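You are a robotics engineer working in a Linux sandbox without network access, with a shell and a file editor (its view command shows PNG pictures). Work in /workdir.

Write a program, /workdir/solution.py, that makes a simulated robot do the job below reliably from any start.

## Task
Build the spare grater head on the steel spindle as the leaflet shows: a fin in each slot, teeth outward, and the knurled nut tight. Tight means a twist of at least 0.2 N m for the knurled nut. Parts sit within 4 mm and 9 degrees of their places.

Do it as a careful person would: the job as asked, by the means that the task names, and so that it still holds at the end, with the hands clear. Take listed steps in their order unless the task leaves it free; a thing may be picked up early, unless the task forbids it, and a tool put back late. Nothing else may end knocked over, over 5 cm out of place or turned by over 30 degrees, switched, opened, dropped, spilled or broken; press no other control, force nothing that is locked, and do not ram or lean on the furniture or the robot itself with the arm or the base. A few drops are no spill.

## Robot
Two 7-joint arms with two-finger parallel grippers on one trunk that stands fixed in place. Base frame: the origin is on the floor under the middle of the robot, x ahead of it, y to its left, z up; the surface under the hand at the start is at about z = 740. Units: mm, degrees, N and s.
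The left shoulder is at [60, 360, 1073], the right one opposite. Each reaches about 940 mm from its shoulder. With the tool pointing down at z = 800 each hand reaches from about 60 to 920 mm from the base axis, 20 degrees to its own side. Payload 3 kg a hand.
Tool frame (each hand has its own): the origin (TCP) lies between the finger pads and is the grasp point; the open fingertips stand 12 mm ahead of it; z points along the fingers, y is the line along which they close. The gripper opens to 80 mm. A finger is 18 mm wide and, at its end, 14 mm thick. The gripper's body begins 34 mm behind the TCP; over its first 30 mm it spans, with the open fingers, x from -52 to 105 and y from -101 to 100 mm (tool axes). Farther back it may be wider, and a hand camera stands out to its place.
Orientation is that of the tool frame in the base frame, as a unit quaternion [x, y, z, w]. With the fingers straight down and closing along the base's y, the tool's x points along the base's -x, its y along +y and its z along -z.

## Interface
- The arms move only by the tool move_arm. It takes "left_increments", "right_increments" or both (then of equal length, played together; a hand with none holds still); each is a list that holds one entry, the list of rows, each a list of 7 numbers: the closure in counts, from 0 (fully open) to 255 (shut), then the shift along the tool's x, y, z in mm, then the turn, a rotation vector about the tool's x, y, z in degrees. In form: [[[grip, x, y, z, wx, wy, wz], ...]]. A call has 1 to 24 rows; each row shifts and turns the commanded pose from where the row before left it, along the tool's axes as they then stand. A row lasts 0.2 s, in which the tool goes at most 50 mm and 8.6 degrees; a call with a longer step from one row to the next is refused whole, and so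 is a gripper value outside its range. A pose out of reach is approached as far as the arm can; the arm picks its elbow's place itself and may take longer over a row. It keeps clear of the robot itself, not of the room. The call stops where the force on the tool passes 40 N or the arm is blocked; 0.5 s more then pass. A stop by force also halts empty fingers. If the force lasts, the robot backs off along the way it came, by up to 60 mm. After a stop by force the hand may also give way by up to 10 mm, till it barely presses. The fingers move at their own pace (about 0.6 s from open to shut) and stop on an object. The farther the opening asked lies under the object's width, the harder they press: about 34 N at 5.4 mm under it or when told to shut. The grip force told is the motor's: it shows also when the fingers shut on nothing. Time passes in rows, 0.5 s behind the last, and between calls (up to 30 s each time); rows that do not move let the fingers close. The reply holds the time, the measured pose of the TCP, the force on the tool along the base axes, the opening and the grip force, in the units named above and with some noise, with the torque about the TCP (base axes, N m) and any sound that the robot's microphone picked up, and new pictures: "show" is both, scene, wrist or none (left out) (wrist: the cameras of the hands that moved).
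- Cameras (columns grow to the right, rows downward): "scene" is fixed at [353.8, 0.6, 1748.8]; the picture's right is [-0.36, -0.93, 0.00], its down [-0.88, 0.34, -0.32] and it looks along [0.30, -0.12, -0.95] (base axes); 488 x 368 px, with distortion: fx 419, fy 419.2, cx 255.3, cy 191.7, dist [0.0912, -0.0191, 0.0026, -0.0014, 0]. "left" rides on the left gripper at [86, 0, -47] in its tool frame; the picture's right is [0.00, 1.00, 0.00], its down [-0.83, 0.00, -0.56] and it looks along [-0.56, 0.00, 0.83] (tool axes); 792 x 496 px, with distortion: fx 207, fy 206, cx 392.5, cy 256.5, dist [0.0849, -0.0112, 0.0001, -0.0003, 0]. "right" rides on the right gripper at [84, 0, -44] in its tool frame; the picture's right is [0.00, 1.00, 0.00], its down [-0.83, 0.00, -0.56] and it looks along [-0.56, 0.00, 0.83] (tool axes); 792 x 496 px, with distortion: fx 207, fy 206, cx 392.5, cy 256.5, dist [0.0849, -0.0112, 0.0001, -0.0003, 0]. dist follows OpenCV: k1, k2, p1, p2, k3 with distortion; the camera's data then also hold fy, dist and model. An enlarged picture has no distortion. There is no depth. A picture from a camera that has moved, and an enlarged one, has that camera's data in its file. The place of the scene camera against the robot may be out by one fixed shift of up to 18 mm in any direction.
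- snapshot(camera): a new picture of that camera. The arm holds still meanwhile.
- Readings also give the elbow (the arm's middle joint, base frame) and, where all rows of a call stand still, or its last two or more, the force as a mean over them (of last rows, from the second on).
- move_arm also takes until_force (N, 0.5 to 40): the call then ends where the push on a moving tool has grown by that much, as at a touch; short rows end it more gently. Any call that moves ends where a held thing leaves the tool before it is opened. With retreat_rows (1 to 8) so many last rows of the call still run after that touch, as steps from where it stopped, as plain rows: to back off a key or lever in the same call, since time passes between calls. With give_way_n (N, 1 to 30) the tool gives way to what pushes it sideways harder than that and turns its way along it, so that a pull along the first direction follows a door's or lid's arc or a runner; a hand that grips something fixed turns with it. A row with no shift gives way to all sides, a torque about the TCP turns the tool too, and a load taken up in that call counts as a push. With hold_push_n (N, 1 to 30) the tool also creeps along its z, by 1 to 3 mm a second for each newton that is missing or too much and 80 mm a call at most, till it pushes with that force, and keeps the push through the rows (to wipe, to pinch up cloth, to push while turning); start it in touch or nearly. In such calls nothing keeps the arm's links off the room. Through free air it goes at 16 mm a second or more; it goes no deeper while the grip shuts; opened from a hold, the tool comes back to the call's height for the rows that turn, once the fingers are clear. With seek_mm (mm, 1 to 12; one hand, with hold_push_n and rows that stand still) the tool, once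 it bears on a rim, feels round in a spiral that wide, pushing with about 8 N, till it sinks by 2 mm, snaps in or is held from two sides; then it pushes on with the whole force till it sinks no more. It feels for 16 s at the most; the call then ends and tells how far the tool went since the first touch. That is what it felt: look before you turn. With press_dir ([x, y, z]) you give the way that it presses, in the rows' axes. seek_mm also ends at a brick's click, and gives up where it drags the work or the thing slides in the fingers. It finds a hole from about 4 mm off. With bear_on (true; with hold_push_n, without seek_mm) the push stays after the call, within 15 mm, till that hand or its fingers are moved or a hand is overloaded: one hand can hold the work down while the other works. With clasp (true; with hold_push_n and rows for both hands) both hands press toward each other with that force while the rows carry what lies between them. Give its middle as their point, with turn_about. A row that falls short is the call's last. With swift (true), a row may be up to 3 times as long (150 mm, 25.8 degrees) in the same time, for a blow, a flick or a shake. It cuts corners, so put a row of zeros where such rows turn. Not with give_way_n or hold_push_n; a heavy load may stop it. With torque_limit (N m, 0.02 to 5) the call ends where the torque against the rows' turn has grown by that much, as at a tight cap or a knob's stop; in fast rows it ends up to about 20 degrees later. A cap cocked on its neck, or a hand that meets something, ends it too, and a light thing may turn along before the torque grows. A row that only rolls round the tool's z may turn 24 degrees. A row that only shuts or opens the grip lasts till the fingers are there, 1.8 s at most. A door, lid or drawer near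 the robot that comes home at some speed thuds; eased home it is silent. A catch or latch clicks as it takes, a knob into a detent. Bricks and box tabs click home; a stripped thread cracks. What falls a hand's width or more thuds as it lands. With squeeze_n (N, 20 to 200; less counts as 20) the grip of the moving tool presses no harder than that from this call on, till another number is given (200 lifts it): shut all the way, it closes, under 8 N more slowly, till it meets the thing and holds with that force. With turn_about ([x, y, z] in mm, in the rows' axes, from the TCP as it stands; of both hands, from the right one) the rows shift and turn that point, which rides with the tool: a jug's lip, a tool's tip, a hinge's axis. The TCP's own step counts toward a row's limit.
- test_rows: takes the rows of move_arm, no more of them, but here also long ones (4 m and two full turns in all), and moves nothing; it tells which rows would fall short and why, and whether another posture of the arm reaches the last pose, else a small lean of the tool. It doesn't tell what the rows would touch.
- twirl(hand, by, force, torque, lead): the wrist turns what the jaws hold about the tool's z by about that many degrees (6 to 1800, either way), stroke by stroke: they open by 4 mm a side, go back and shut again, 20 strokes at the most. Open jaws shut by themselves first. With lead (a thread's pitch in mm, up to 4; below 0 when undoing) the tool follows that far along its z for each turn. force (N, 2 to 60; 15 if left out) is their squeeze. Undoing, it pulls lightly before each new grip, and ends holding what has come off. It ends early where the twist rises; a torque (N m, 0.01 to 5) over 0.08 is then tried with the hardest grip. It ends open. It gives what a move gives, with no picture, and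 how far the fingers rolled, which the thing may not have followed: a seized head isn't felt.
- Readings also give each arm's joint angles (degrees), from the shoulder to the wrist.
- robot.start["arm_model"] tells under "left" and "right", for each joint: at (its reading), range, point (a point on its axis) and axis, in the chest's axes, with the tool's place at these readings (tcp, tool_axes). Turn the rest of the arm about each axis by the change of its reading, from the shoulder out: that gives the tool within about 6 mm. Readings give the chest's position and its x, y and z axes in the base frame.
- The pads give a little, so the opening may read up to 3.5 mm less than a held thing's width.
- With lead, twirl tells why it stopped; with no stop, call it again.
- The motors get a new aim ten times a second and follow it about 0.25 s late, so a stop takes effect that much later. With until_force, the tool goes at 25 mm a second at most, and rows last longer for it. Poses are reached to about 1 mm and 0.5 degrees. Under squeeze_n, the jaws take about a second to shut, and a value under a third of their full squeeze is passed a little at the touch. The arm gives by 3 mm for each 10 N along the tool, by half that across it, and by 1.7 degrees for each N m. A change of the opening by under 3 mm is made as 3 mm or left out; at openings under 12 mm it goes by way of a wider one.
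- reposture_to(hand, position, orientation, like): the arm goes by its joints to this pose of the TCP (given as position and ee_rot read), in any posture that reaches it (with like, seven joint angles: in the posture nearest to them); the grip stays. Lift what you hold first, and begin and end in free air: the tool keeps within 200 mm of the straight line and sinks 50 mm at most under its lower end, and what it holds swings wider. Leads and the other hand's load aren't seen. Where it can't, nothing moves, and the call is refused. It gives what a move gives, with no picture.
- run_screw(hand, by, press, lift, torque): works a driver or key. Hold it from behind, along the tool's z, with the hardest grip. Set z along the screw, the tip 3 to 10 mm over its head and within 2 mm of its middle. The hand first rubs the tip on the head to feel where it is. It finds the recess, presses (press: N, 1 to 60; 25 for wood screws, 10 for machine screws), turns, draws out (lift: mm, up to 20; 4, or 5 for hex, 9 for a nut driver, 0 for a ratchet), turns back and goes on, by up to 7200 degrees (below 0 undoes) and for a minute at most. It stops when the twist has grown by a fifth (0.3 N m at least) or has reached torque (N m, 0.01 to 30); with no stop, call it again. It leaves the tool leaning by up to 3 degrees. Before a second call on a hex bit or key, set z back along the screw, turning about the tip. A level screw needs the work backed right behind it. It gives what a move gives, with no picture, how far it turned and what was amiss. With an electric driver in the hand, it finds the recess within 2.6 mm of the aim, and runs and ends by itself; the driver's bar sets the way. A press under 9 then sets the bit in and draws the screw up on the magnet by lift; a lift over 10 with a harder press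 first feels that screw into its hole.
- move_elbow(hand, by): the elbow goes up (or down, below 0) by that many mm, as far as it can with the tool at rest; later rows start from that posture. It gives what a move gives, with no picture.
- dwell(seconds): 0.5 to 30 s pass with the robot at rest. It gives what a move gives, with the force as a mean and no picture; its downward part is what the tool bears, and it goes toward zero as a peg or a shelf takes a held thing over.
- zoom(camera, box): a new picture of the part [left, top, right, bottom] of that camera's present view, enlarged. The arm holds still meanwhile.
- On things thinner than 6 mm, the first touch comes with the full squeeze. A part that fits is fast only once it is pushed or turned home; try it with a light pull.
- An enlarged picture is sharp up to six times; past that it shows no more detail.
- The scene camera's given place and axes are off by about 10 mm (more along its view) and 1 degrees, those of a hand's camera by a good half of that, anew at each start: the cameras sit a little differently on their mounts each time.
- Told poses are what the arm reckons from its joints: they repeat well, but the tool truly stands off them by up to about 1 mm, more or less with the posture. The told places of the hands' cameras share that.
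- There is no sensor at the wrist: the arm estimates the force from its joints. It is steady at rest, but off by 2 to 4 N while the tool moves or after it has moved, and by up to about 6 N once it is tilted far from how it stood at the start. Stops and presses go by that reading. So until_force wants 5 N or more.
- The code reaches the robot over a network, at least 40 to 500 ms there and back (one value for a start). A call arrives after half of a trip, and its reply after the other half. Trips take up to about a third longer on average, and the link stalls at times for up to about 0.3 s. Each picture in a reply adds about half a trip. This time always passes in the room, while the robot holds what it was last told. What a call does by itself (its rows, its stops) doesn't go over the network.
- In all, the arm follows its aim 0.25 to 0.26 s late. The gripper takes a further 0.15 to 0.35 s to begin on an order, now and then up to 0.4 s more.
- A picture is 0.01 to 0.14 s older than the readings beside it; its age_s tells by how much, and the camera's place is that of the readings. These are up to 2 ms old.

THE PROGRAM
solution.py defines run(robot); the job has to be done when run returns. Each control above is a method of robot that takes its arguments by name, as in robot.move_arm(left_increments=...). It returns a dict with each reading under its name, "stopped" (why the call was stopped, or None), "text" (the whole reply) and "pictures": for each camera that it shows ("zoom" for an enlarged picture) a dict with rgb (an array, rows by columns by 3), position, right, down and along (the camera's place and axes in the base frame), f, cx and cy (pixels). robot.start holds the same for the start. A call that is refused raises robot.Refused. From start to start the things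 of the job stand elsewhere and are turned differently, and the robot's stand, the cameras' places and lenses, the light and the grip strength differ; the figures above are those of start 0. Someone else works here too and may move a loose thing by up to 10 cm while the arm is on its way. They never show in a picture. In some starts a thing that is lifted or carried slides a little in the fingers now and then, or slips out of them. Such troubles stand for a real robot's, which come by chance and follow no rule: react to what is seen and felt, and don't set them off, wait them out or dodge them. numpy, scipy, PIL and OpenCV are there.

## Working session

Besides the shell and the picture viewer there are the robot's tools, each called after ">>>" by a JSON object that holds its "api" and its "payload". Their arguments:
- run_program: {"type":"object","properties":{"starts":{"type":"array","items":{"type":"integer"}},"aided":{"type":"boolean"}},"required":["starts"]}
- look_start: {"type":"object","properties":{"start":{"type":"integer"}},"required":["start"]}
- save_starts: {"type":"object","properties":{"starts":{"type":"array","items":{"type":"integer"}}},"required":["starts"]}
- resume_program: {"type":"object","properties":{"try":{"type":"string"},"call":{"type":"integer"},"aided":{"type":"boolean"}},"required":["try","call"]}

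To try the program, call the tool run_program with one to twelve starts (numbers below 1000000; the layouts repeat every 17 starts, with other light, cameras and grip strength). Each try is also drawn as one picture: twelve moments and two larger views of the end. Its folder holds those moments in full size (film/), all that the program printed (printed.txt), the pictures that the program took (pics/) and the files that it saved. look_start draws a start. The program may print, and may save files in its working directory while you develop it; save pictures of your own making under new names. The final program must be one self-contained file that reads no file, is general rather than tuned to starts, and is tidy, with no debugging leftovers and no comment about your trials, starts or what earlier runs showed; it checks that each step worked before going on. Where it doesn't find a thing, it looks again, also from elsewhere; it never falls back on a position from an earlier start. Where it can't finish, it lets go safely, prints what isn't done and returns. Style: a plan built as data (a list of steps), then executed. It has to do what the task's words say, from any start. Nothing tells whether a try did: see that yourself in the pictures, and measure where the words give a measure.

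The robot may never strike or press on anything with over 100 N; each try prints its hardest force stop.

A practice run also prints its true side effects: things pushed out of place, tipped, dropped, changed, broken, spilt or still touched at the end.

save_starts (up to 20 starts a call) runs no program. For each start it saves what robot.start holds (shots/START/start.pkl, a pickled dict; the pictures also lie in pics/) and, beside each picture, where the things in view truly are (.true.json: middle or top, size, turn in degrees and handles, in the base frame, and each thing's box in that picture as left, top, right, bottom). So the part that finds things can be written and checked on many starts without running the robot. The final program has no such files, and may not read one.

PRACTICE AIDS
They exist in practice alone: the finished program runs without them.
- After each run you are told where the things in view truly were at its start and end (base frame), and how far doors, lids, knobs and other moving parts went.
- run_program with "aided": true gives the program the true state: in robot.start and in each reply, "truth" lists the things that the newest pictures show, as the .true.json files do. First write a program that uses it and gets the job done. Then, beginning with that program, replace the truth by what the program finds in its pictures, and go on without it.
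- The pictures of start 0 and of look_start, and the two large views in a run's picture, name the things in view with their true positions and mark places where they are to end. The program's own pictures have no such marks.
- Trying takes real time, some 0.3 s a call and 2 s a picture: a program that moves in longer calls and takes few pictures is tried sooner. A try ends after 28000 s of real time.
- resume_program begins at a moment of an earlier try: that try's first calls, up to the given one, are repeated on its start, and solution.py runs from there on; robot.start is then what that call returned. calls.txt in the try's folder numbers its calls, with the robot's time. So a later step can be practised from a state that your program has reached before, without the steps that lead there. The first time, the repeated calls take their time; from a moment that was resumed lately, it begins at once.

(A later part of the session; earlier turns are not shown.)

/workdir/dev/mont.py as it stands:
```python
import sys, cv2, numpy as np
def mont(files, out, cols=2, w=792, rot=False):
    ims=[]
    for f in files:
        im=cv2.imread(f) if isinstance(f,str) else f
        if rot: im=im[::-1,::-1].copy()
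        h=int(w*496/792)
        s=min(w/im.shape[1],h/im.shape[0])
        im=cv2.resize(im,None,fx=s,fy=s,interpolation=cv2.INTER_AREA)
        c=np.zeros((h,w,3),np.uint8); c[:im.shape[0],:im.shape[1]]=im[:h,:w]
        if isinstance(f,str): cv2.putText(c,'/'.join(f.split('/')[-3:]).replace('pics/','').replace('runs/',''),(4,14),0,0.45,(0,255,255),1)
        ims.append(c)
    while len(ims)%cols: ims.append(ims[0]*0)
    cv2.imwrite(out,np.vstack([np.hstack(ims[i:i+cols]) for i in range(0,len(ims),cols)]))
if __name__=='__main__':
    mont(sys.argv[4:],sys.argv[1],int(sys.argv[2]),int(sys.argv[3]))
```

```bash
cd /workdir; ls; ls runs dev; cat solution.py | head -250
```

```text
dev
pics
runs
shots
solution.py
start0
tmp
dev:
base.py
base2.py
fit0.py
mont.py
t1.py
t2.py
t3.py
t4.py
t5.py

runs:
002_start0
003_start0
004_start0
005_start0
006_start0
007_start0
008_start0
009_start1
import numpy as np, cv2, pickle, json
from scipy.spatial.transform import Rotation as Rot

def down(yaw=0.0, pitch=0.0):
    """Tool pointing down; yaw about base z; pitch about tool y."""
    R0 = np.diag([-1.0, 1.0, -1.0])
    return Rot.from_euler('z', yaw, degrees=True).as_matrix() @ R0 @ Rot.from_euler('y', pitch, degrees=True).as_matrix()

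class Arm:
    def __init__(s, robot, side):
        s.r = robot; s.side = side; s.grip = 0
        s.last = robot.start
        s.p = np.array(robot.start[side + '_position'], float)
        s.R = Rot.from_quat(robot.start[side + '_ee_rot']).as_matrix()
    def meas(s):
        return np.array(s.last[s.side + '_position'], float), Rot.from_quat(s.last[s.side + '_ee_rot']).as_matrix()
    def rows(s, p, R, step=40, astep=8, grip=None):
        if grip is not None: s.grip = grip
        rv = Rot.from_matrix(s.R.T @ R).as_rotvec(degrees=True)
        n = int(max(1, np.ceil(np.linalg.norm(p - s.p) / step), np.ceil(np.linalg.norm(rv) / astep)))
        d = (p - s.p) / n; dR = Rot.from_rotvec(rv / n, degrees=True).as_matrix()
        out = []; Rc = s.R
        for i in range(n):
            out.append([s.grip] + list(map(float, Rc.T @ d)) + list(map(float, rv / n)))
            Rc = Rc @ dR
        s.p = np.array(p, float); s.R = R
        return out
    def go(s, p, R=None, step=40, astep=8, grip=None, **kw):
        R = s.R if R is None else R
        s.p, s.R = s.meas()
        rows = s.rows(np.array(p, float), R, step, astep, grip)
        for i in range(0, len(rows), 24):
            s.last = s.r.move_arm(**{s.side + '_increments': [rows[i:i + 24]]}, **kw)
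            if s.last['stopped']:
                print('stopped', s.last['stopped']); break
        return s.last

def project(pic, P):
    P = np.atleast_2d(P) - pic['position']
    x = P @ pic['right'] / (P @ pic['along']); y = P @ pic['down'] / (P @ pic['along'])
    d = pic.get('dist')
    if d is not None:
        r2 = x * x + y * y; k = 1 + d[0] * r2 + d[1] * r2 ** 2 + d[4] * r2 ** 3
        x, y = x * k + 2 * d[2] * x * y + d[3] * (r2 + 2 * x * x), y * k + d[2] * (r2 + 2 * y * y) + 2 * d[3] * x * y
    return np.stack([pic['cx'] + pic['f'] * x, pic['cy'] + pic.get('fy', pic['f']) * y], -1)

def truth(robot):
    T = {}
    for t in robot.start['truth']:
        T.setdefault(t['name'], []).append(t)
    return T

LOG = []
def campose(robot, A):
    p, R = A.meas()
    pic = dict(robot.start['pictures'][A.side]); pic.pop('rgb')
    p0 = np.array(robot.start[A.side + '_position']); R0 = Rot.from_quat(robot.start[A.side + '_ee_rot']).as_matrix()
    M = R @ R0.T
    pic['position'] = p + M @ (pic['position'] - p0)
    for k in ('right', 'down', 'along'): pic[k] = M @ pic[k]
    return pic

def shot(robot, A, name, P, half):
    pic = campose(robot, A)
    u, v = project(pic, np.array(P, float))[0]
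    dist = (np.array(P) - pic['position']) @ pic['along']
    h = max(41, half * 207 / dist); w = h * 1.6
    box = [max(0, u - w), max(0, v - h), min(791, u + w), min(495, v + h)]
    r = robot.zoom(camera=A.side, box=[int(b) for b in box])
    z = r['pictures']['zoom']
    cv2.imwrite(f'z_{name}.png', z['rgb'][::-1, ::-1, ::-1])
    LOG.append((name, z, {k: v for k, v in A.last.items() if k not in ('pictures',)}, {k: v for k, v in r.items() if k != 'pictures'}))

def view(A, P, dist, yaw, elev, off=12):
    R = down(yaw, elev - 55.8 - off)
    d = np.array([np.cos(np.radians(elev)) * np.cos(np.radians(yaw)), np.cos(np.radians(elev)) * np.sin(np.radians(yaw)), -np.sin(np.radians(elev))])
    cam = np.array(P) - d * dist
    return cam - R @ np.array([84, 0, -44.]), R

class Arm2(Arm):
    def __init__(s, robot, side, yaw=0.0):
        Arm.__init__(s, robot, side); s.yaw = yaw; s.sync()
    def sync(s):
        s.p, s.R = s.meas()
        y = np.degrees(np.arctan2(-s.R[0, 1], s.R[1, 1])); s.yaw += (y - s.yaw + 180) % 360 - 180
        B = down(s.yaw).T @ s.R; s.pitch = np.degrees(np.arctan2(B[0, 2], B[2, 2]))
    def to(s, p, yaw=None, pitch=None, step=40, grip=None, extra=0, **kw):
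        yaw = s.yaw if yaw is None else yaw; pitch = s.pitch if pitch is None else pitch
        p = np.array(p, float); p0, y0, t0 = s.p.copy(), s.yaw, s.pitch
        n = int(max(1, np.ceil(np.linalg.norm(p - p0) / step), np.ceil(np.hypot(yaw - y0, pitch - t0) / 8)))
        rows = []
        for k in range(1, n + 1):
            a = k / n
            rows += s.rows(p0 + a * (p - p0), down(y0 + a * (yaw - y0), t0 + a * (pitch - t0)), 49, 8.5, grip)
        rows += [[s.grip, 0, 0, 0, 0, 0, 0]] * extra
        s.yaw, s.pitch = yaw, pitch
        for i in range(0, len(rows), 24):
            s.last = s.r.move_arm(**{s.side + '_increments': [rows[i:i + 24]]}, **kw)
            if s.last['stopped']:
                print('  stopped:', s.last['stopped']); s.sync(); break
        m, R = s.meas()
        if np.linalg.norm(m - s.p) > 2.5:
            print('  short', np.round(s.p, 1), m, s.last[s.side + '_joint angles'], s.last['text'].split('chest axes')[-1][40:]); s.sync()
        return s.last
    def look(s, name, P, half, dist, yaw, elev, off=12, zsafe=None):
        p, R = view(s, P, dist, yaw, elev, off)
        if zsafe:
            s.to([s.p[0], s.p[1], max(s.p[2], zsafe)])
            s.to([p[0], p[1], max(p[2], zsafe)], yaw, elev - 55.8 - off)
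        s.to(p, yaw, elev - 55.8 - off, extra=2)
        shot(s.r, s, name, P, half)
    def say(s, tag=''):
        L = s.last; h = s.side
        print(tag, L['clock'], L[h + '_position'], 'F', L[h + '_wrist_force'], 'T', L[h + '_wrist_torque'], 'op', L[h + '_opening'], L[h + '_gripper_force'], L[h + '_joint angles'], [l for l in L['text'].split('\n') if not l.startswith(('left', 'right', 'chest', 'clock'))])
    def jaws(s, w, **kw):
        s.to(s.p, grip=int(round(255 * (1 - w / 80))), **kw)
def tr(robot, name):
    r = robot.snapshot(camera='scene')
    print('   truth', [(t['name'], t['centre'], t['yaw'], t['tilt']) for t in r['truth'] if t['name'] in name])

def campose(robot, A):
    p, R = A.meas()
    return dict(position=p + R @ [85, 0, -46.], right=R @ [0, 1., 0], down=R @ [-.827, 0, -.562], along=R @ [-.562, 0, .827], f=207, fy=206, cx=392.5, cy=256.5, dist=[0.0849, -0.0112, 0.0001, -0.0003, 0])

def run(robot):
    T = truth(robot)
    A = Arm2(robot, 'right'); B = Arm2(robot, 'left')
    S = np.array([635, -95, 0.])
    B.to([450, 300, 1050], -90, 0)
    A.to([450, -200, 1000])
    for tgt in (255, 240, 255, 243, 255, 230):
        A.grip = tgt; o = []
        for k in range(4):
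            A.to(A.p + [0, 0, 1 if k % 2 else -1]); o.append((A.last['clock'], A.last['right_opening']))
        print(tgt, o)
    def fetch(name, z, w):
        C = np.array(T[name][0]['centre']); C[2] = z
        A.to([C[0], C[1], 950], 0, 0, grip=int(255 * (1 - w / 80))); A.to(C + [0, 0, 40]); A.to(C, step=10, until_force=8)
        shot(robot, A, name[:4] + 'A', A.p + [0, 0, -5], 25)
        A.jaws(0); A.say(name)
        A.to(C + [0, 0, 20], step=10); A.to([C[0], C[1], 1000])
        shot(robot, A, name[:4] + 'B', A.p + [0, 0, -5], 25)
    def under(name, h):
        A.to([520, -60, 1080], 0, 0)
        B.look(name + 'side', A.p + [0, 0, -5], h, 260, -90, 10, -22)
        A.to([520, -60, 1080], -90, -70)
        shot(robot, B, name + 'under', A.p, h)
        A.to([520, -60, 1080], -90, -45)
        shot(robot, B, name + 'under2', A.p, h)
        A.to([520, -60, 1080], 0, 0)
    fetch('nose cap', 754, 60)
    under('cap', 25)
    B.look('s0', S + [0, 0, 880], 30, 260, -80, 15, -22)
    A.to(S + [0, 0, 925]); A.to(S + [0, 0, 870], step=3, until_force=6); A.say('cap down')
    shot(robot, B, 's1', S + [0, 0, 880], 30)
    A.jaws(55); A.to(A.p + [0, 0, 80]); tr(robot, 'nose cap')
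    B.to([450, 400, 1050], -90, 0)
    fetch('fibre washer', 768, 40)
    B.look('s2', S + [0, 0, 880], 30, 260, -80, 15, -22)
    A.to(S + [0, 0, 925]); A.to(S + [0, 0, 890], step=3, until_force=6); A.say('washer down')
    shot(robot, B, 's3', S + [0, 0, 885], 30)
    A.jaws(35); A.to(A.p + [0, 0, 80]); tr(robot, 'fibre washer')
    B.to([450, 300, 1050], -90, 0)
    fetch('knurled nut', 754, 50)
    under('nut', 18)
    B.look('s4', S + [0, 0, 880], 30, 260, -80, 15, -22)
    A.to(S + [0, 0, 925]); A.to(S + [0, 0, 900], step=2, until_force=6); A.say('nut down')
    shot(robot, B, 's5', S + [0, 0, 895], 30)
    for k in range(8):
        A.last = robot.twirl(hand='right', by=(360 if k == 0 else 1800), lead=1.0, torque=0.3, force=15); A.sync(); A.say('twirl')
        shot(robot, B, f's6_{k}', S + [0, 0, 895], 30); tr(robot, 'knurled nut')
        if A.last['stopped']: break
    pickle.dump(LOG, open('log.pkl', 'wb'))
```

```bash
cd /workdir; cat runs/009_start1/printed.txt | cut -c1-260 | head -120
```

```text
255 [(6.8, 0.0), (7.7, 0.0), (8.7, 0.0), (9.7, 0.0)]
240 [(11.2, 3.9), (12.2, 3.9), (13.1, 3.9), (14.1, 3.9)]
255 [(15.6, 0.0), (16.6, 0.0), (17.6, 0.0), (18.5, 0.0)]
243 [(20.0, 3.9), (21.0, 3.9), (22.0, 3.9), (22.9, 3.9)]
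255 [(24.4, 0.0), (25.4, 0.0), (26.4, 0.0), (27.4, 0.0)]
230 [(28.9, 8.1), (29.8, 8.1), (30.8, 8.1), (31.8, 8.1)]
nose cap 41.4 [398.1, -32.9, 753.5] F [-1.3, 0.3, -0.7] T [-0.19, 0.02, -0.2] op 39.3 21.4 [23.9, 28.6, 15.2, 138.8, -28.8, 15.3, 65.4] []
  short [635. -95. 925.] [ 523.3  -52.4 1071.5] [6.5, 8.2, 17.8, 110.1, 30.2, 76.3, -30.0] 01], [0.0001, 0.0001, 1.0]]
  short [635. -95. 870.] [ 523.1  -52.5 1071.4] [6.5, 8.2, 17.8, 110.1, 30.2, 76.4, -30.0] 0, 0.0, 1.0]]
cap down 76.8 [523.1, -52.5, 1071.4] F [-1.8, 1.1, -0.4] T [-0.22, -0.11, -0.09] op 39.3 21.3 [6.5, 8.2, 17.8, 110.1, 30.2, 76.4, -30.0] []
  short [ 523.1  -52.5 1151.4] [ 553.8  -85.3 1136.8] [4.0, 8.9, 15.8, 99.5, 28.3, 87.1, -28.7]  [0.0001, 0.0, 1.0]]
   truth [('nose cap', [447.0, 111.0, 749.0], 36.0, 180)]
fibre washer 91.8 [531.8, 61.7, 769.2] F [-2.0, 1.6, -0.3] T [-0.26, -0.21, 0.12] op 20.7 21.5 [27.6, 42.4, 14.3, 106.3, -17.6, 33.3, 52.9] []
  stopped: stopped in row 9 (right hand): the force on the tool passed its limit at 53 N (the readings are from after the stop) (hand on the other arm); the commanded pose is now the measured one
  short [635. -95. 925.] [ 634.9 -120.6  913.6] [10.3, 24.5, 13.0, 109.9, -6.1, 47.2, 29.7] , 0.0], [0.0001, 0.0, 1.0]]
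stops so far: 1, the hardest at 53 N
  stopped: stopped in row 5 (right hand): the force on the tool changed by as much as was asked; the commanded pose now lies on the row's line, as far along as the tool got
washer down 103.5 [634.9, -113.7, 909.8] F [-1.6, 0.8, 1.1] T [-0.06, 0.13, -0.03] op 20.7 21.3 [10.9, 25.2, 13.0, 109.4, -6.4, 46.7, 30.5] ['stops so far: 1, the hardest at 53 N', "stopped in row 5 (right hand): the force on the tool changed by as much as was
   truth [('fibre washer', [621.0, -141.0, 750.0], -27.0, 31)]
  short [ 450.  300. 1050.] [ 448.6  299.7 1054.2] [76.4, -52.9, -57.9, 144.4, -45.4, 76.6, -43.4] , 0.0001], [0.0003, -0.0001, 1.0]]
stops so far: 1, the hardest at 53 N
knurled nut 116.9 [682.4, -247.8, 753.4] F [-2.6, 1.5, -0.6] T [-0.3, -0.09, -0.03] op 26.5 21.5 [4.3, 43.4, 6.0, 105.7, -8.6, 31.4, 15.9] ['stops so far: 1, the hardest at 53 N']
  stopped: stopped in row 5 (right hand): the force on the tool passed its limit at 71 N (the readings are from after the stop); the commanded pose is now the measured one
  stopped: stopped in row 2 (right hand): the force on the tool changed by as much as was asked (hand on the other arm); the commanded pose now lies on the row's line, as far along as the tool got
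nut down 141.6 [582.0, -3.2, 966.1] F [-2.8, 0.2, 0.2] T [-0.27, -0.04, -0.05] op 26.5 21.2 [-11.4, 28.9, 45.7, 107.2, 1.7, 51.9, -0.4] ['stops so far: 2, the hardest at 71 N', "stopped in row 2 (right hand): the force on the tool changed by as much as was ask
twirl 156.7 [580.5, -2.8, 963.7] F [-2.2, 0.6, 0.0] T [-0.16, -0.11, 0.03] op 0.0 12.0 [-11.8, 28.7, 45.8, 108.2, 3.6, 50.4, 0.4] ['heard: thud', 'stops so far: 2, the hardest at 71 N', 'fingers rolled: 1.0', 'strokes: 1', 'stopped: the grip shut on nothing']
   truth [('knurled nut', [527.0, 1.0, 754.0], 19.0, 90)]
```

```bash
cd /workdir/runs/009_start1; ls; python3 ../../dev/mont.py /workdir/tmp/m.png 3 1800 z_capside.png z_capunder.png z_capunder2.png z_nutside.png z_nutunder.png z_nutunder2.png z_noseA.png z_noseB.png z_fibrA.png z_fibrB.png z_knurA.png z_knurB.png
```

```text
calls.txt
film
film.png
log.pkl
pics
printed.txt
solution.py
z_capside.png
z_capunder.png
z_capunder2.png
z_fibrA.png
z_fibrB.png
z_knurA.png
z_knurB.png
z_noseA.png
z_noseB.png
z_nutside.png
z_nutunder.png
z_nutunder2.png
z_s0.png
z_s1.png
z_s2.png
z_s3.png
z_s4.png
z_s5.png
z_s6_0.png
```

View /workdir/tmp/m.png

```text
read_image /workdir/tmp/m.png failed: ret.returncode=1, ret.stderr=b'convert: the picture is 5400x4508 pixels; each side may be at most 4096\n'
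```

```bash
cd /workdir/runs/009_start1; cat ../../dev/mont.py; python3 ../../dev/mont.py /workdir/tmp/m.png 3 640 z_capside.png z_capunder.png z_capunder2.png z_nutside.png z_nutunder.png z_nutunder2.png z_noseA.png z_noseB.png z_fibrA.png z_fibrB.png z_knurA.png z_knurB.png
```

```text
import sys, cv2, numpy as np
def mont(files, out, cols=2, w=792, rot=False):
    ims=[]
    for f in files:
        im=cv2.imread(f) if isinstance(f,str) else f
        if rot: im=im[::-1,::-1].copy()
        h=int(w*496/792)
        s=min(w/im.shape[1],h/im.shape[0])
        im=cv2.resize(im,None,fx=s,fy=s,interpolation=cv2.INTER_AREA)
        c=np.zeros((h,w,3),np.uint8); c[:im.shape[0],:im.shape[1]]=im[:h,:w]
        if isinstance(f,str): cv2.putText(c,'/'.join(f.split('/')[-3:]).replace('pics/','').replace('runs/',''),(4,14),0,0.45,(0,255,255),1)
        ims.append(c)
    while len(ims)%cols: ims.append(ims[0]*0)
    cv2.imwrite(out,np.vstack([np.hstack(ims[i:i+cols]) for i in range(0,len(ims),cols)]))
if __name__=='__main__':
    mont(sys.argv[4:],sys.argv[1],int(sys.argv[2]),int(sys.argv[3]))
```

View /workdir/tmp/m.png

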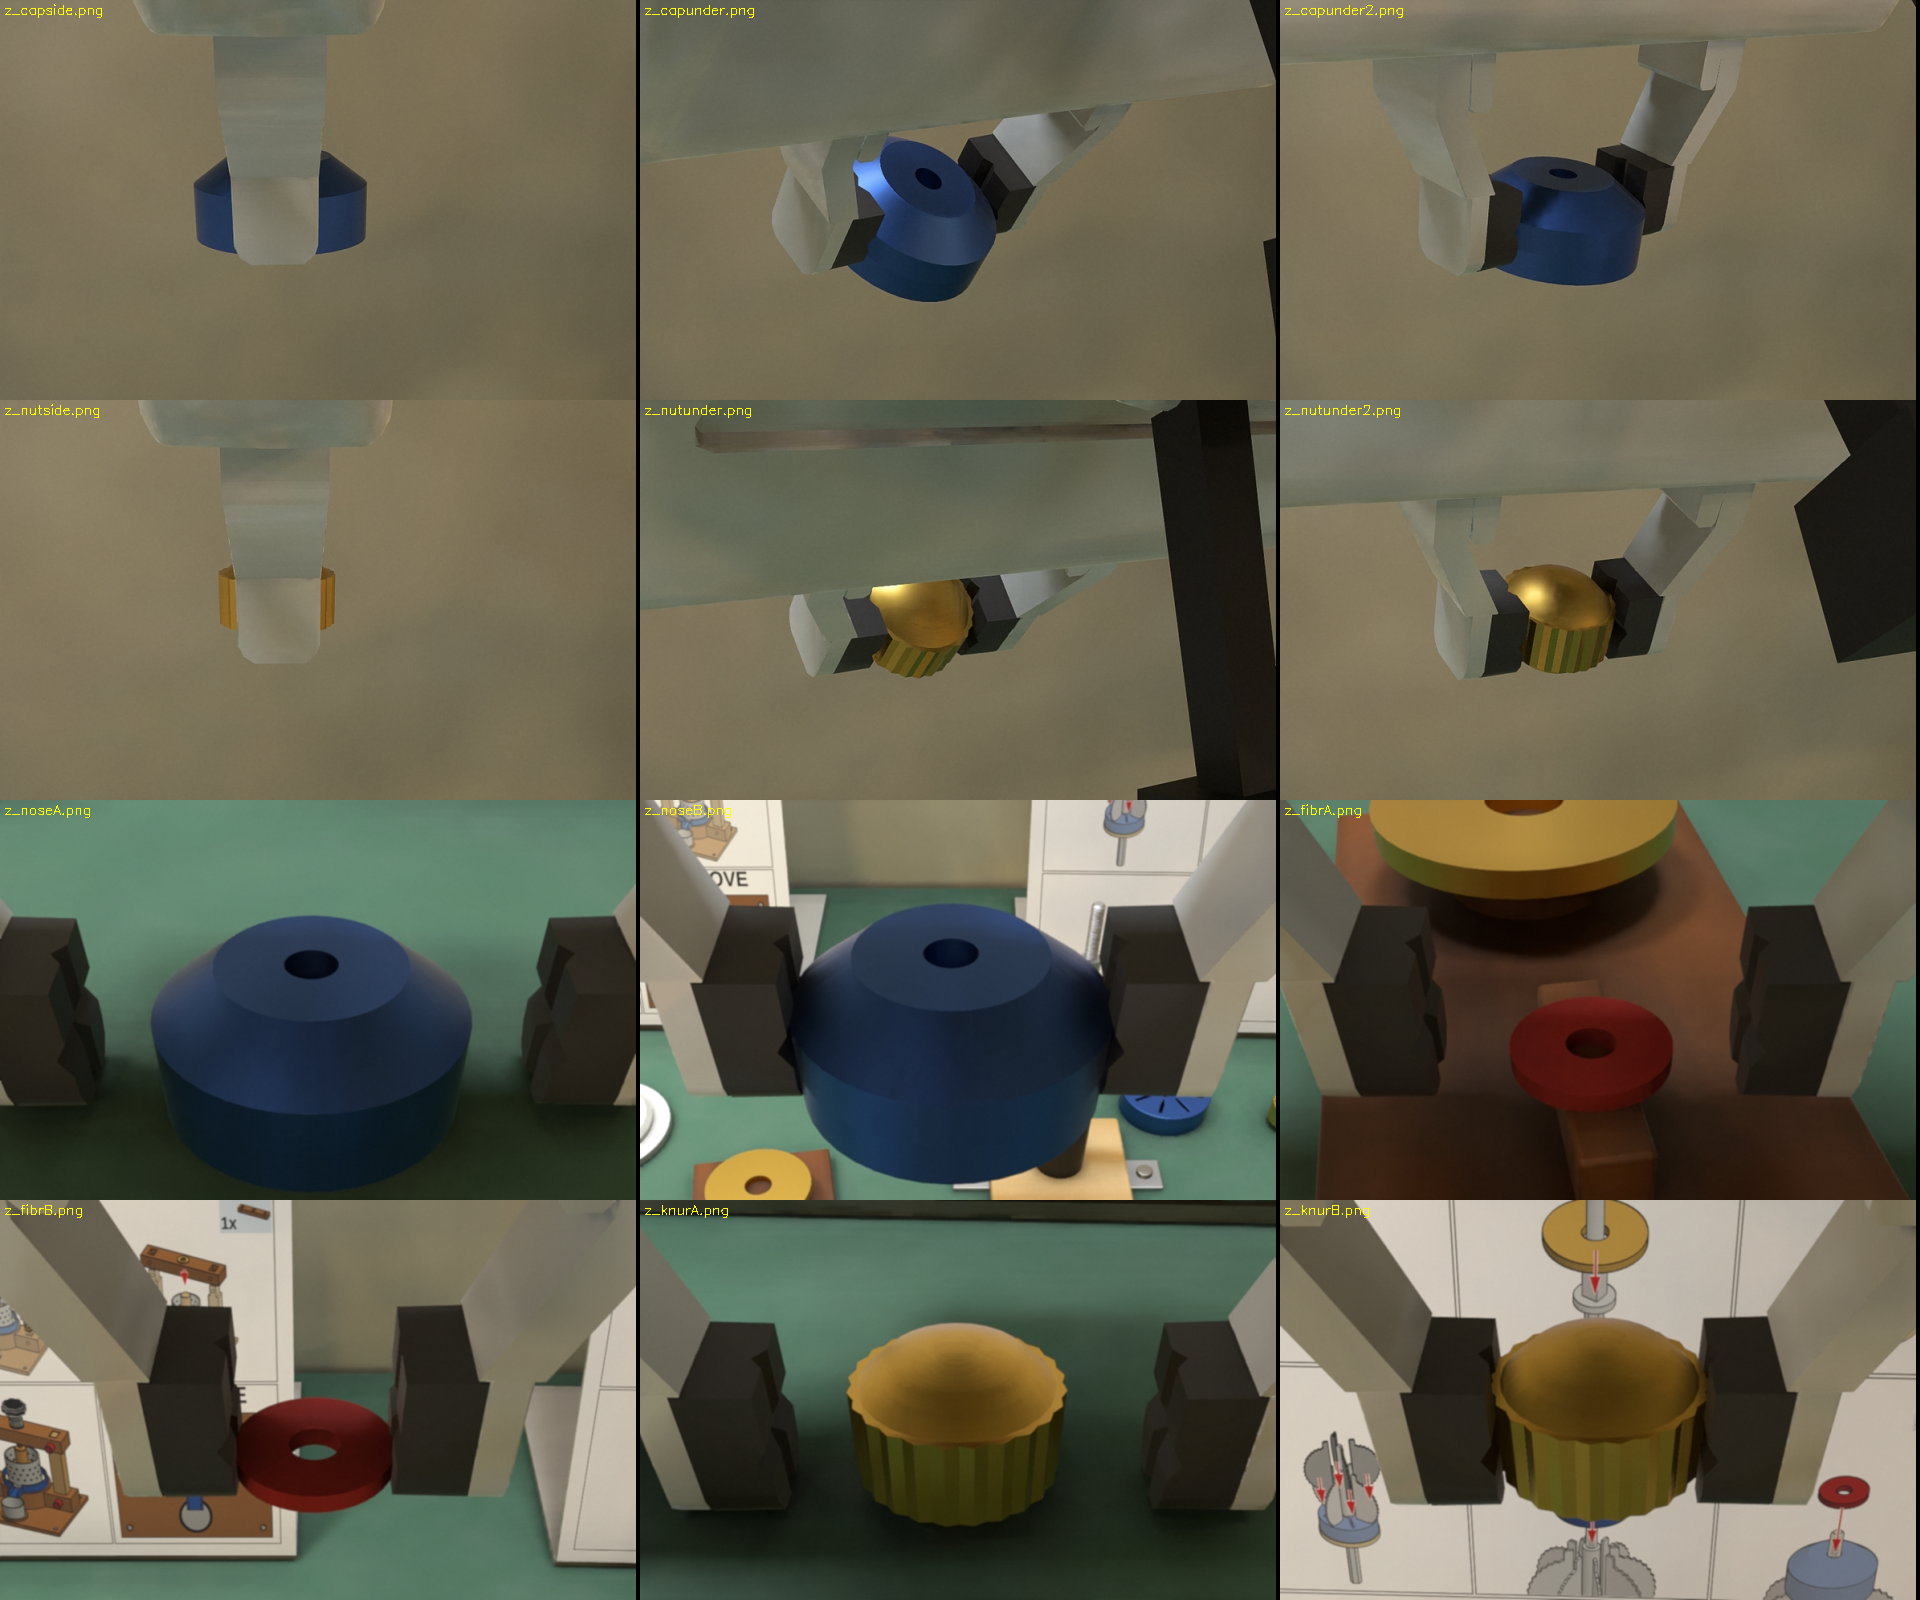

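```bash
cd /workdir; ls runs/002_start0 runs/003_start0 runs/004_start0 | head -100; python3 -c "
import json
d=json.load(open('shots/1/pics/000_scene.true.json'))
for t in (d if isinstance(d,list) else d['things']): print(t)
" | cut -c1-330
```

```text
runs/002_start0:
calls.txt
film
film.png
pics
printed.txt
solution.py

runs/003_start0:
calls.txt
film
film.png
leaf0.png
leaf1.png
leaf2.png
leaf3.png
leaf4.png
leaf5.png
log.pkl
pics
printed.txt
solution.py
z_cap0.png
z_fin0.png
z_fin1.png
z_fin2.png
z_hub0.png
z_hub1.png
z_nut0.png
z_nut1.png
z_plate0.png
z_plate1.png
z_spindle0.png
z_spindle1.png
z_spindle2.png
z_washer0.png
z_washer1.png

runs/004_start0:
calls.txt
film
film.png
log.pkl
pics
printed.txt
solution.py
z_hand0.png
z_hand1.png
z_hand2.png
z_hand3.png
z_hand4.png
z_own.png
{'name': 'brass back plate', 'centre': [606.0, 74.0, 760.0], 'size': [58.0, 58.0, 4.0], 'yaw': 10.0, 'tilt': 0, 'foot_top_z': [758.0, 762.0], 'box': [107, 204, 136, 232]}
{'name': 'slotted hub', 'centre': [699.0, -168.0, 747.0], 'size': [56.0, 56.0, 14.0], 'yaw': 116.0, 'tilt': 0, 'foot_top_z': [740.0, 754.0], 'box': [210, 139, 236, 164]}
{'name': 'toothed fin', 'centre': [528.0, -59.0, 772.0], 'size': [26.0, 2.0, 56.0], 'yaw': 178.0, 'tilt': 0, 'foot_top_z': [744.0, 800.0], 'box': [191, 222, 196, 239]}
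{'name': 'toothed fin', 'centre': [527.0, -97.0, 772.0], 'size': [26.0, 2.0, 56.0], 'yaw': 178.0, 'tilt': 0, 'foot_top_z': [744.0, 800.0]}
{'name': 'toothed fin', 'centre': [526.0, -135.0, 772.0], 'size': [26.0, 2.0, 56.0], 'yaw': 178.0, 'tilt': 0, 'foot_top_z': [744.0, 800.0], 'box': [228, 213, 232, 229]}
{'name': 'toothed fin', 'centre': [525.0, -173.0, 772.0], 'size': [26.0, 2.0, 56.0], 'yaw': 178.0, 'tilt': 0, 'foot_top_z': [744.0, 800.0], 'box': [246, 208, 250, 225]}
{'name': 'toothed fin', 'centre': [524.0, -211.0, 772.0], 'size': [26.0, 2.0, 56.0], 'yaw': 178.0, 'tilt': 0, 'foot_top_z': [744.0, 800.0], 'box': [264, 203, 268, 220]}
{'name': 'toothed fin', 'centre': [523.0, -249.0, 772.0], 'size': [26.0, 2.0, 56.0], 'yaw': 178.0, 'tilt': 0, 'foot_top_z': [744.0, 800.0], 'box': [281, 199, 286, 216]}
{'name': 'toothed fin', 'centre': [522.0, -287.0, 772.0], 'size': [26.0, 2.0, 56.0], 'yaw': 178.0, 'tilt': 0, 'foot_top_z': [744.0, 800.0], 'box': [298, 194, 304, 211]}
{'name': 'toothed fin', 'centre': [521.0, -325.0, 772.0], 'size': [26.0, 2.0, 56.0], 'yaw': 178.0, 'tilt': 0, 'foot_top_z': [744.0, 800.0], 'box': [315, 190, 321, 207]}
{'name': 'nose cap', 'centre': [398.0, -33.0, 749.0], 'size': [41.0, 41.0, 18.0], 'yaw': -46.0, 'tilt': 0, 'foot_top_z': [740.0, 758.0], 'box': [188, 291, 210, 313]}
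{'name': 'fibre washer', 'centre': [532.0, 61.0, 759.0], 'size': [22.0, 22.0, 2.0], 'yaw': 10.0, 'tilt': 0, 'foot_top_z': [758.0, 760.0], 'box': [129, 245, 141, 256]}
{'name': 'knurled nut', 'centre': [683.0, -246.0, 750.0], 'size': [27.0, 27.0, 20.0], 'yaw': -114.0, 'tilt': 0, 'foot_top_z': [740.0, 759.0], 'box': [253, 142, 265, 155]}
{'name': 'perforated sleeve', 'centre': [545.0, 235.0, 769.0], 'size': [79.0, 79.0, 58.0], 'yaw': 0.0, 'tilt': 0, 'foot_top_z': [740.0, 798.0]}
{'name': 'washer rest', 'centre': [571.0, 68.0, 749.0], 'size': [80.0, 150.0, 18.0], 'yaw': -80.0, 'tilt': 0, 'foot_top_z': [740.0, 758.0], 'box': [97, 196, 162, 277]}
{'name': 'steel spindle', 'centre': [635.0, -95.0, 825.0], 'size': [24.0, 24.0, 146.0], 'yaw': -90.0, 'tilt': 0, 'foot_top_z': [752.0, 898.0], 'box': [190, 155, 202, 182]}
```

```bash
cd /workdir/runs/003_start0; python3 ../../dev/mont.py /workdir/tmp/m.png 3 660 leaf0.png leaf1.png leaf2.png leaf3.png leaf4.png leaf5.png z_nut0.png z_nut1.png ../005_start0/z_nut2.png; cat /workdir/dev/fit0.py
```

```text
import numpy as np, cv2, pickle
from scipy.spatial.transform import Rotation as Rot
from scipy.optimize import least_squares
np.set_printoptions(precision=3, suppress=True, linewidth=160)
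def T_of(R, p):
    T = np.eye(4); T[:3, :3] = R; T[:3, 3] = p; return T
def se3(v):
    return T_of(Rot.from_rotvec(np.radians(v[3:6])).as_matrix(), v[:3])
def vec(T): return np.r_[T[:3, 3], np.degrees(Rot.from_matrix(T[:3, :3]).as_rotvec())]
def camT(z):
    R = np.stack([z['right'], z['down'], z['along']], 1); u, _, vt = np.linalg.svd(R)
    return T_of(u @ vt, z['position'])
def proj(z, Tco, P):
    Q = P @ Tco[:3, :3].T + Tco[:3, 3]
    return np.stack([z['cx'] + z['f'] * Q[:, 0] / Q[:, 2], z['cy'] + z['f'] * Q[:, 1] / Q[:, 2]], 1)
def edges(img, uv, nrm, L):
    s = np.arange(-L - 1, L + 1.01, 0.5)
    tg = nrm[:, ::-1] * [1, -1]
    prof = 0
    for t in (-2, 0, 2):
        g = (uv[:, None] + s[None, :, None] * nrm[:, None] + t * tg[:, None]).astype(np.float32)
        prof = prof + cv2.remap(img, g[..., 0], g[..., 1], cv2.INTER_LINEAR, borderMode=cv2.BORDER_REPLICATE) / 3
    d = np.linalg.norm(prof[:, 4:] - prof[:, :-4], axis=2); s = s[2:-2]
    k = np.clip(np.argmax(d * np.exp(-0.5 * (s / L) ** 2), 1), 1, len(s) - 2); i = np.arange(len(uv))
    for _ in range(3): k = np.clip(k + (d[i, k + 1] > d[i, k]) * 1 - (d[i, k - 1] > d[i, k]) * 1, 1, len(s) - 2)
    a, b, c = d[i, k - 1], d[i, k], d[i, k + 1]
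    off = s[k] + 0.5 * np.clip(0.5 * (a - c) / np.minimum(a - 2 * b + c, -1e-6), -1, 1)
    return off, b
def circle(r, z, n=90, a0=0, a1=360):
    a = np.radians(np.linspace(a0, a1, n, endpoint=False))
    return np.stack([r * np.cos(a), r * np.sin(a), z + 0 * a], 1), np.stack([-np.sin(a), np.cos(a), 0 * a], 1)
def seg(a, b, n):
    a, b = np.array(a, float), np.array(b, float); t = (np.arange(n)[:, None] + 0.5) / n
    return a + t * (b - a), np.tile((b - a) / np.linalg.norm(b - a), (n, 1))
def rz(a): return Rot.from_euler('z', a, degrees=True).as_matrix()
def cat(L): return np.vstack([l[0] for l in L]), np.vstack([l[1] for l in L])
def hubmodel(g):
    R, w, r1, sq = g
    L = [circle(R, 0, 120)]
    for k in range(8):
        M = rz(45 * k)
        for P, T in (seg([14, w, 0], [r1 - .5, w, 0], 6), seg([14, -w, 0], [r1 - .5, -w, 0], 6), seg([r1, -w * .6, 0], [r1, w * .6, 0], 2)): L.append((P @ M.T, T @ M.T))
    for k in range(4):
        M = rz(90 * k); P, T = seg([sq, -sq * .8, 0], [sq, sq * .8, 0], 8); L.append((P @ M.T, T @ M.T))
    return cat(L)
def match(z, Tco, P, T, L):
    uv = proj(z, Tco, P); tg = proj(z, Tco, P + 0.1 * T) - uv; tg /= np.linalg.norm(tg, axis=1)[:, None]
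    n = tg[:, ::-1] * [1, -1]
    if 'img' not in z: z['img'] = cv2.GaussianBlur(z['rgb'].astype(np.float32), (0, 0), 1.0)
    off, st = edges(z['img'], uv, n, L)
    return uv + off[:, None] * n, n, st
def draw(z, Tco, P, name=None, col=(0, 0, 255), im=None):
    im = z['rgb'][:, :, ::-1].copy() if im is None else im
    for u, v in proj(z, Tco, P): cv2.circle(im, (int(round(u * 4)), int(round(v * 4))), 4, col, -1, cv2.LINE_AA, 2)
    return im
```

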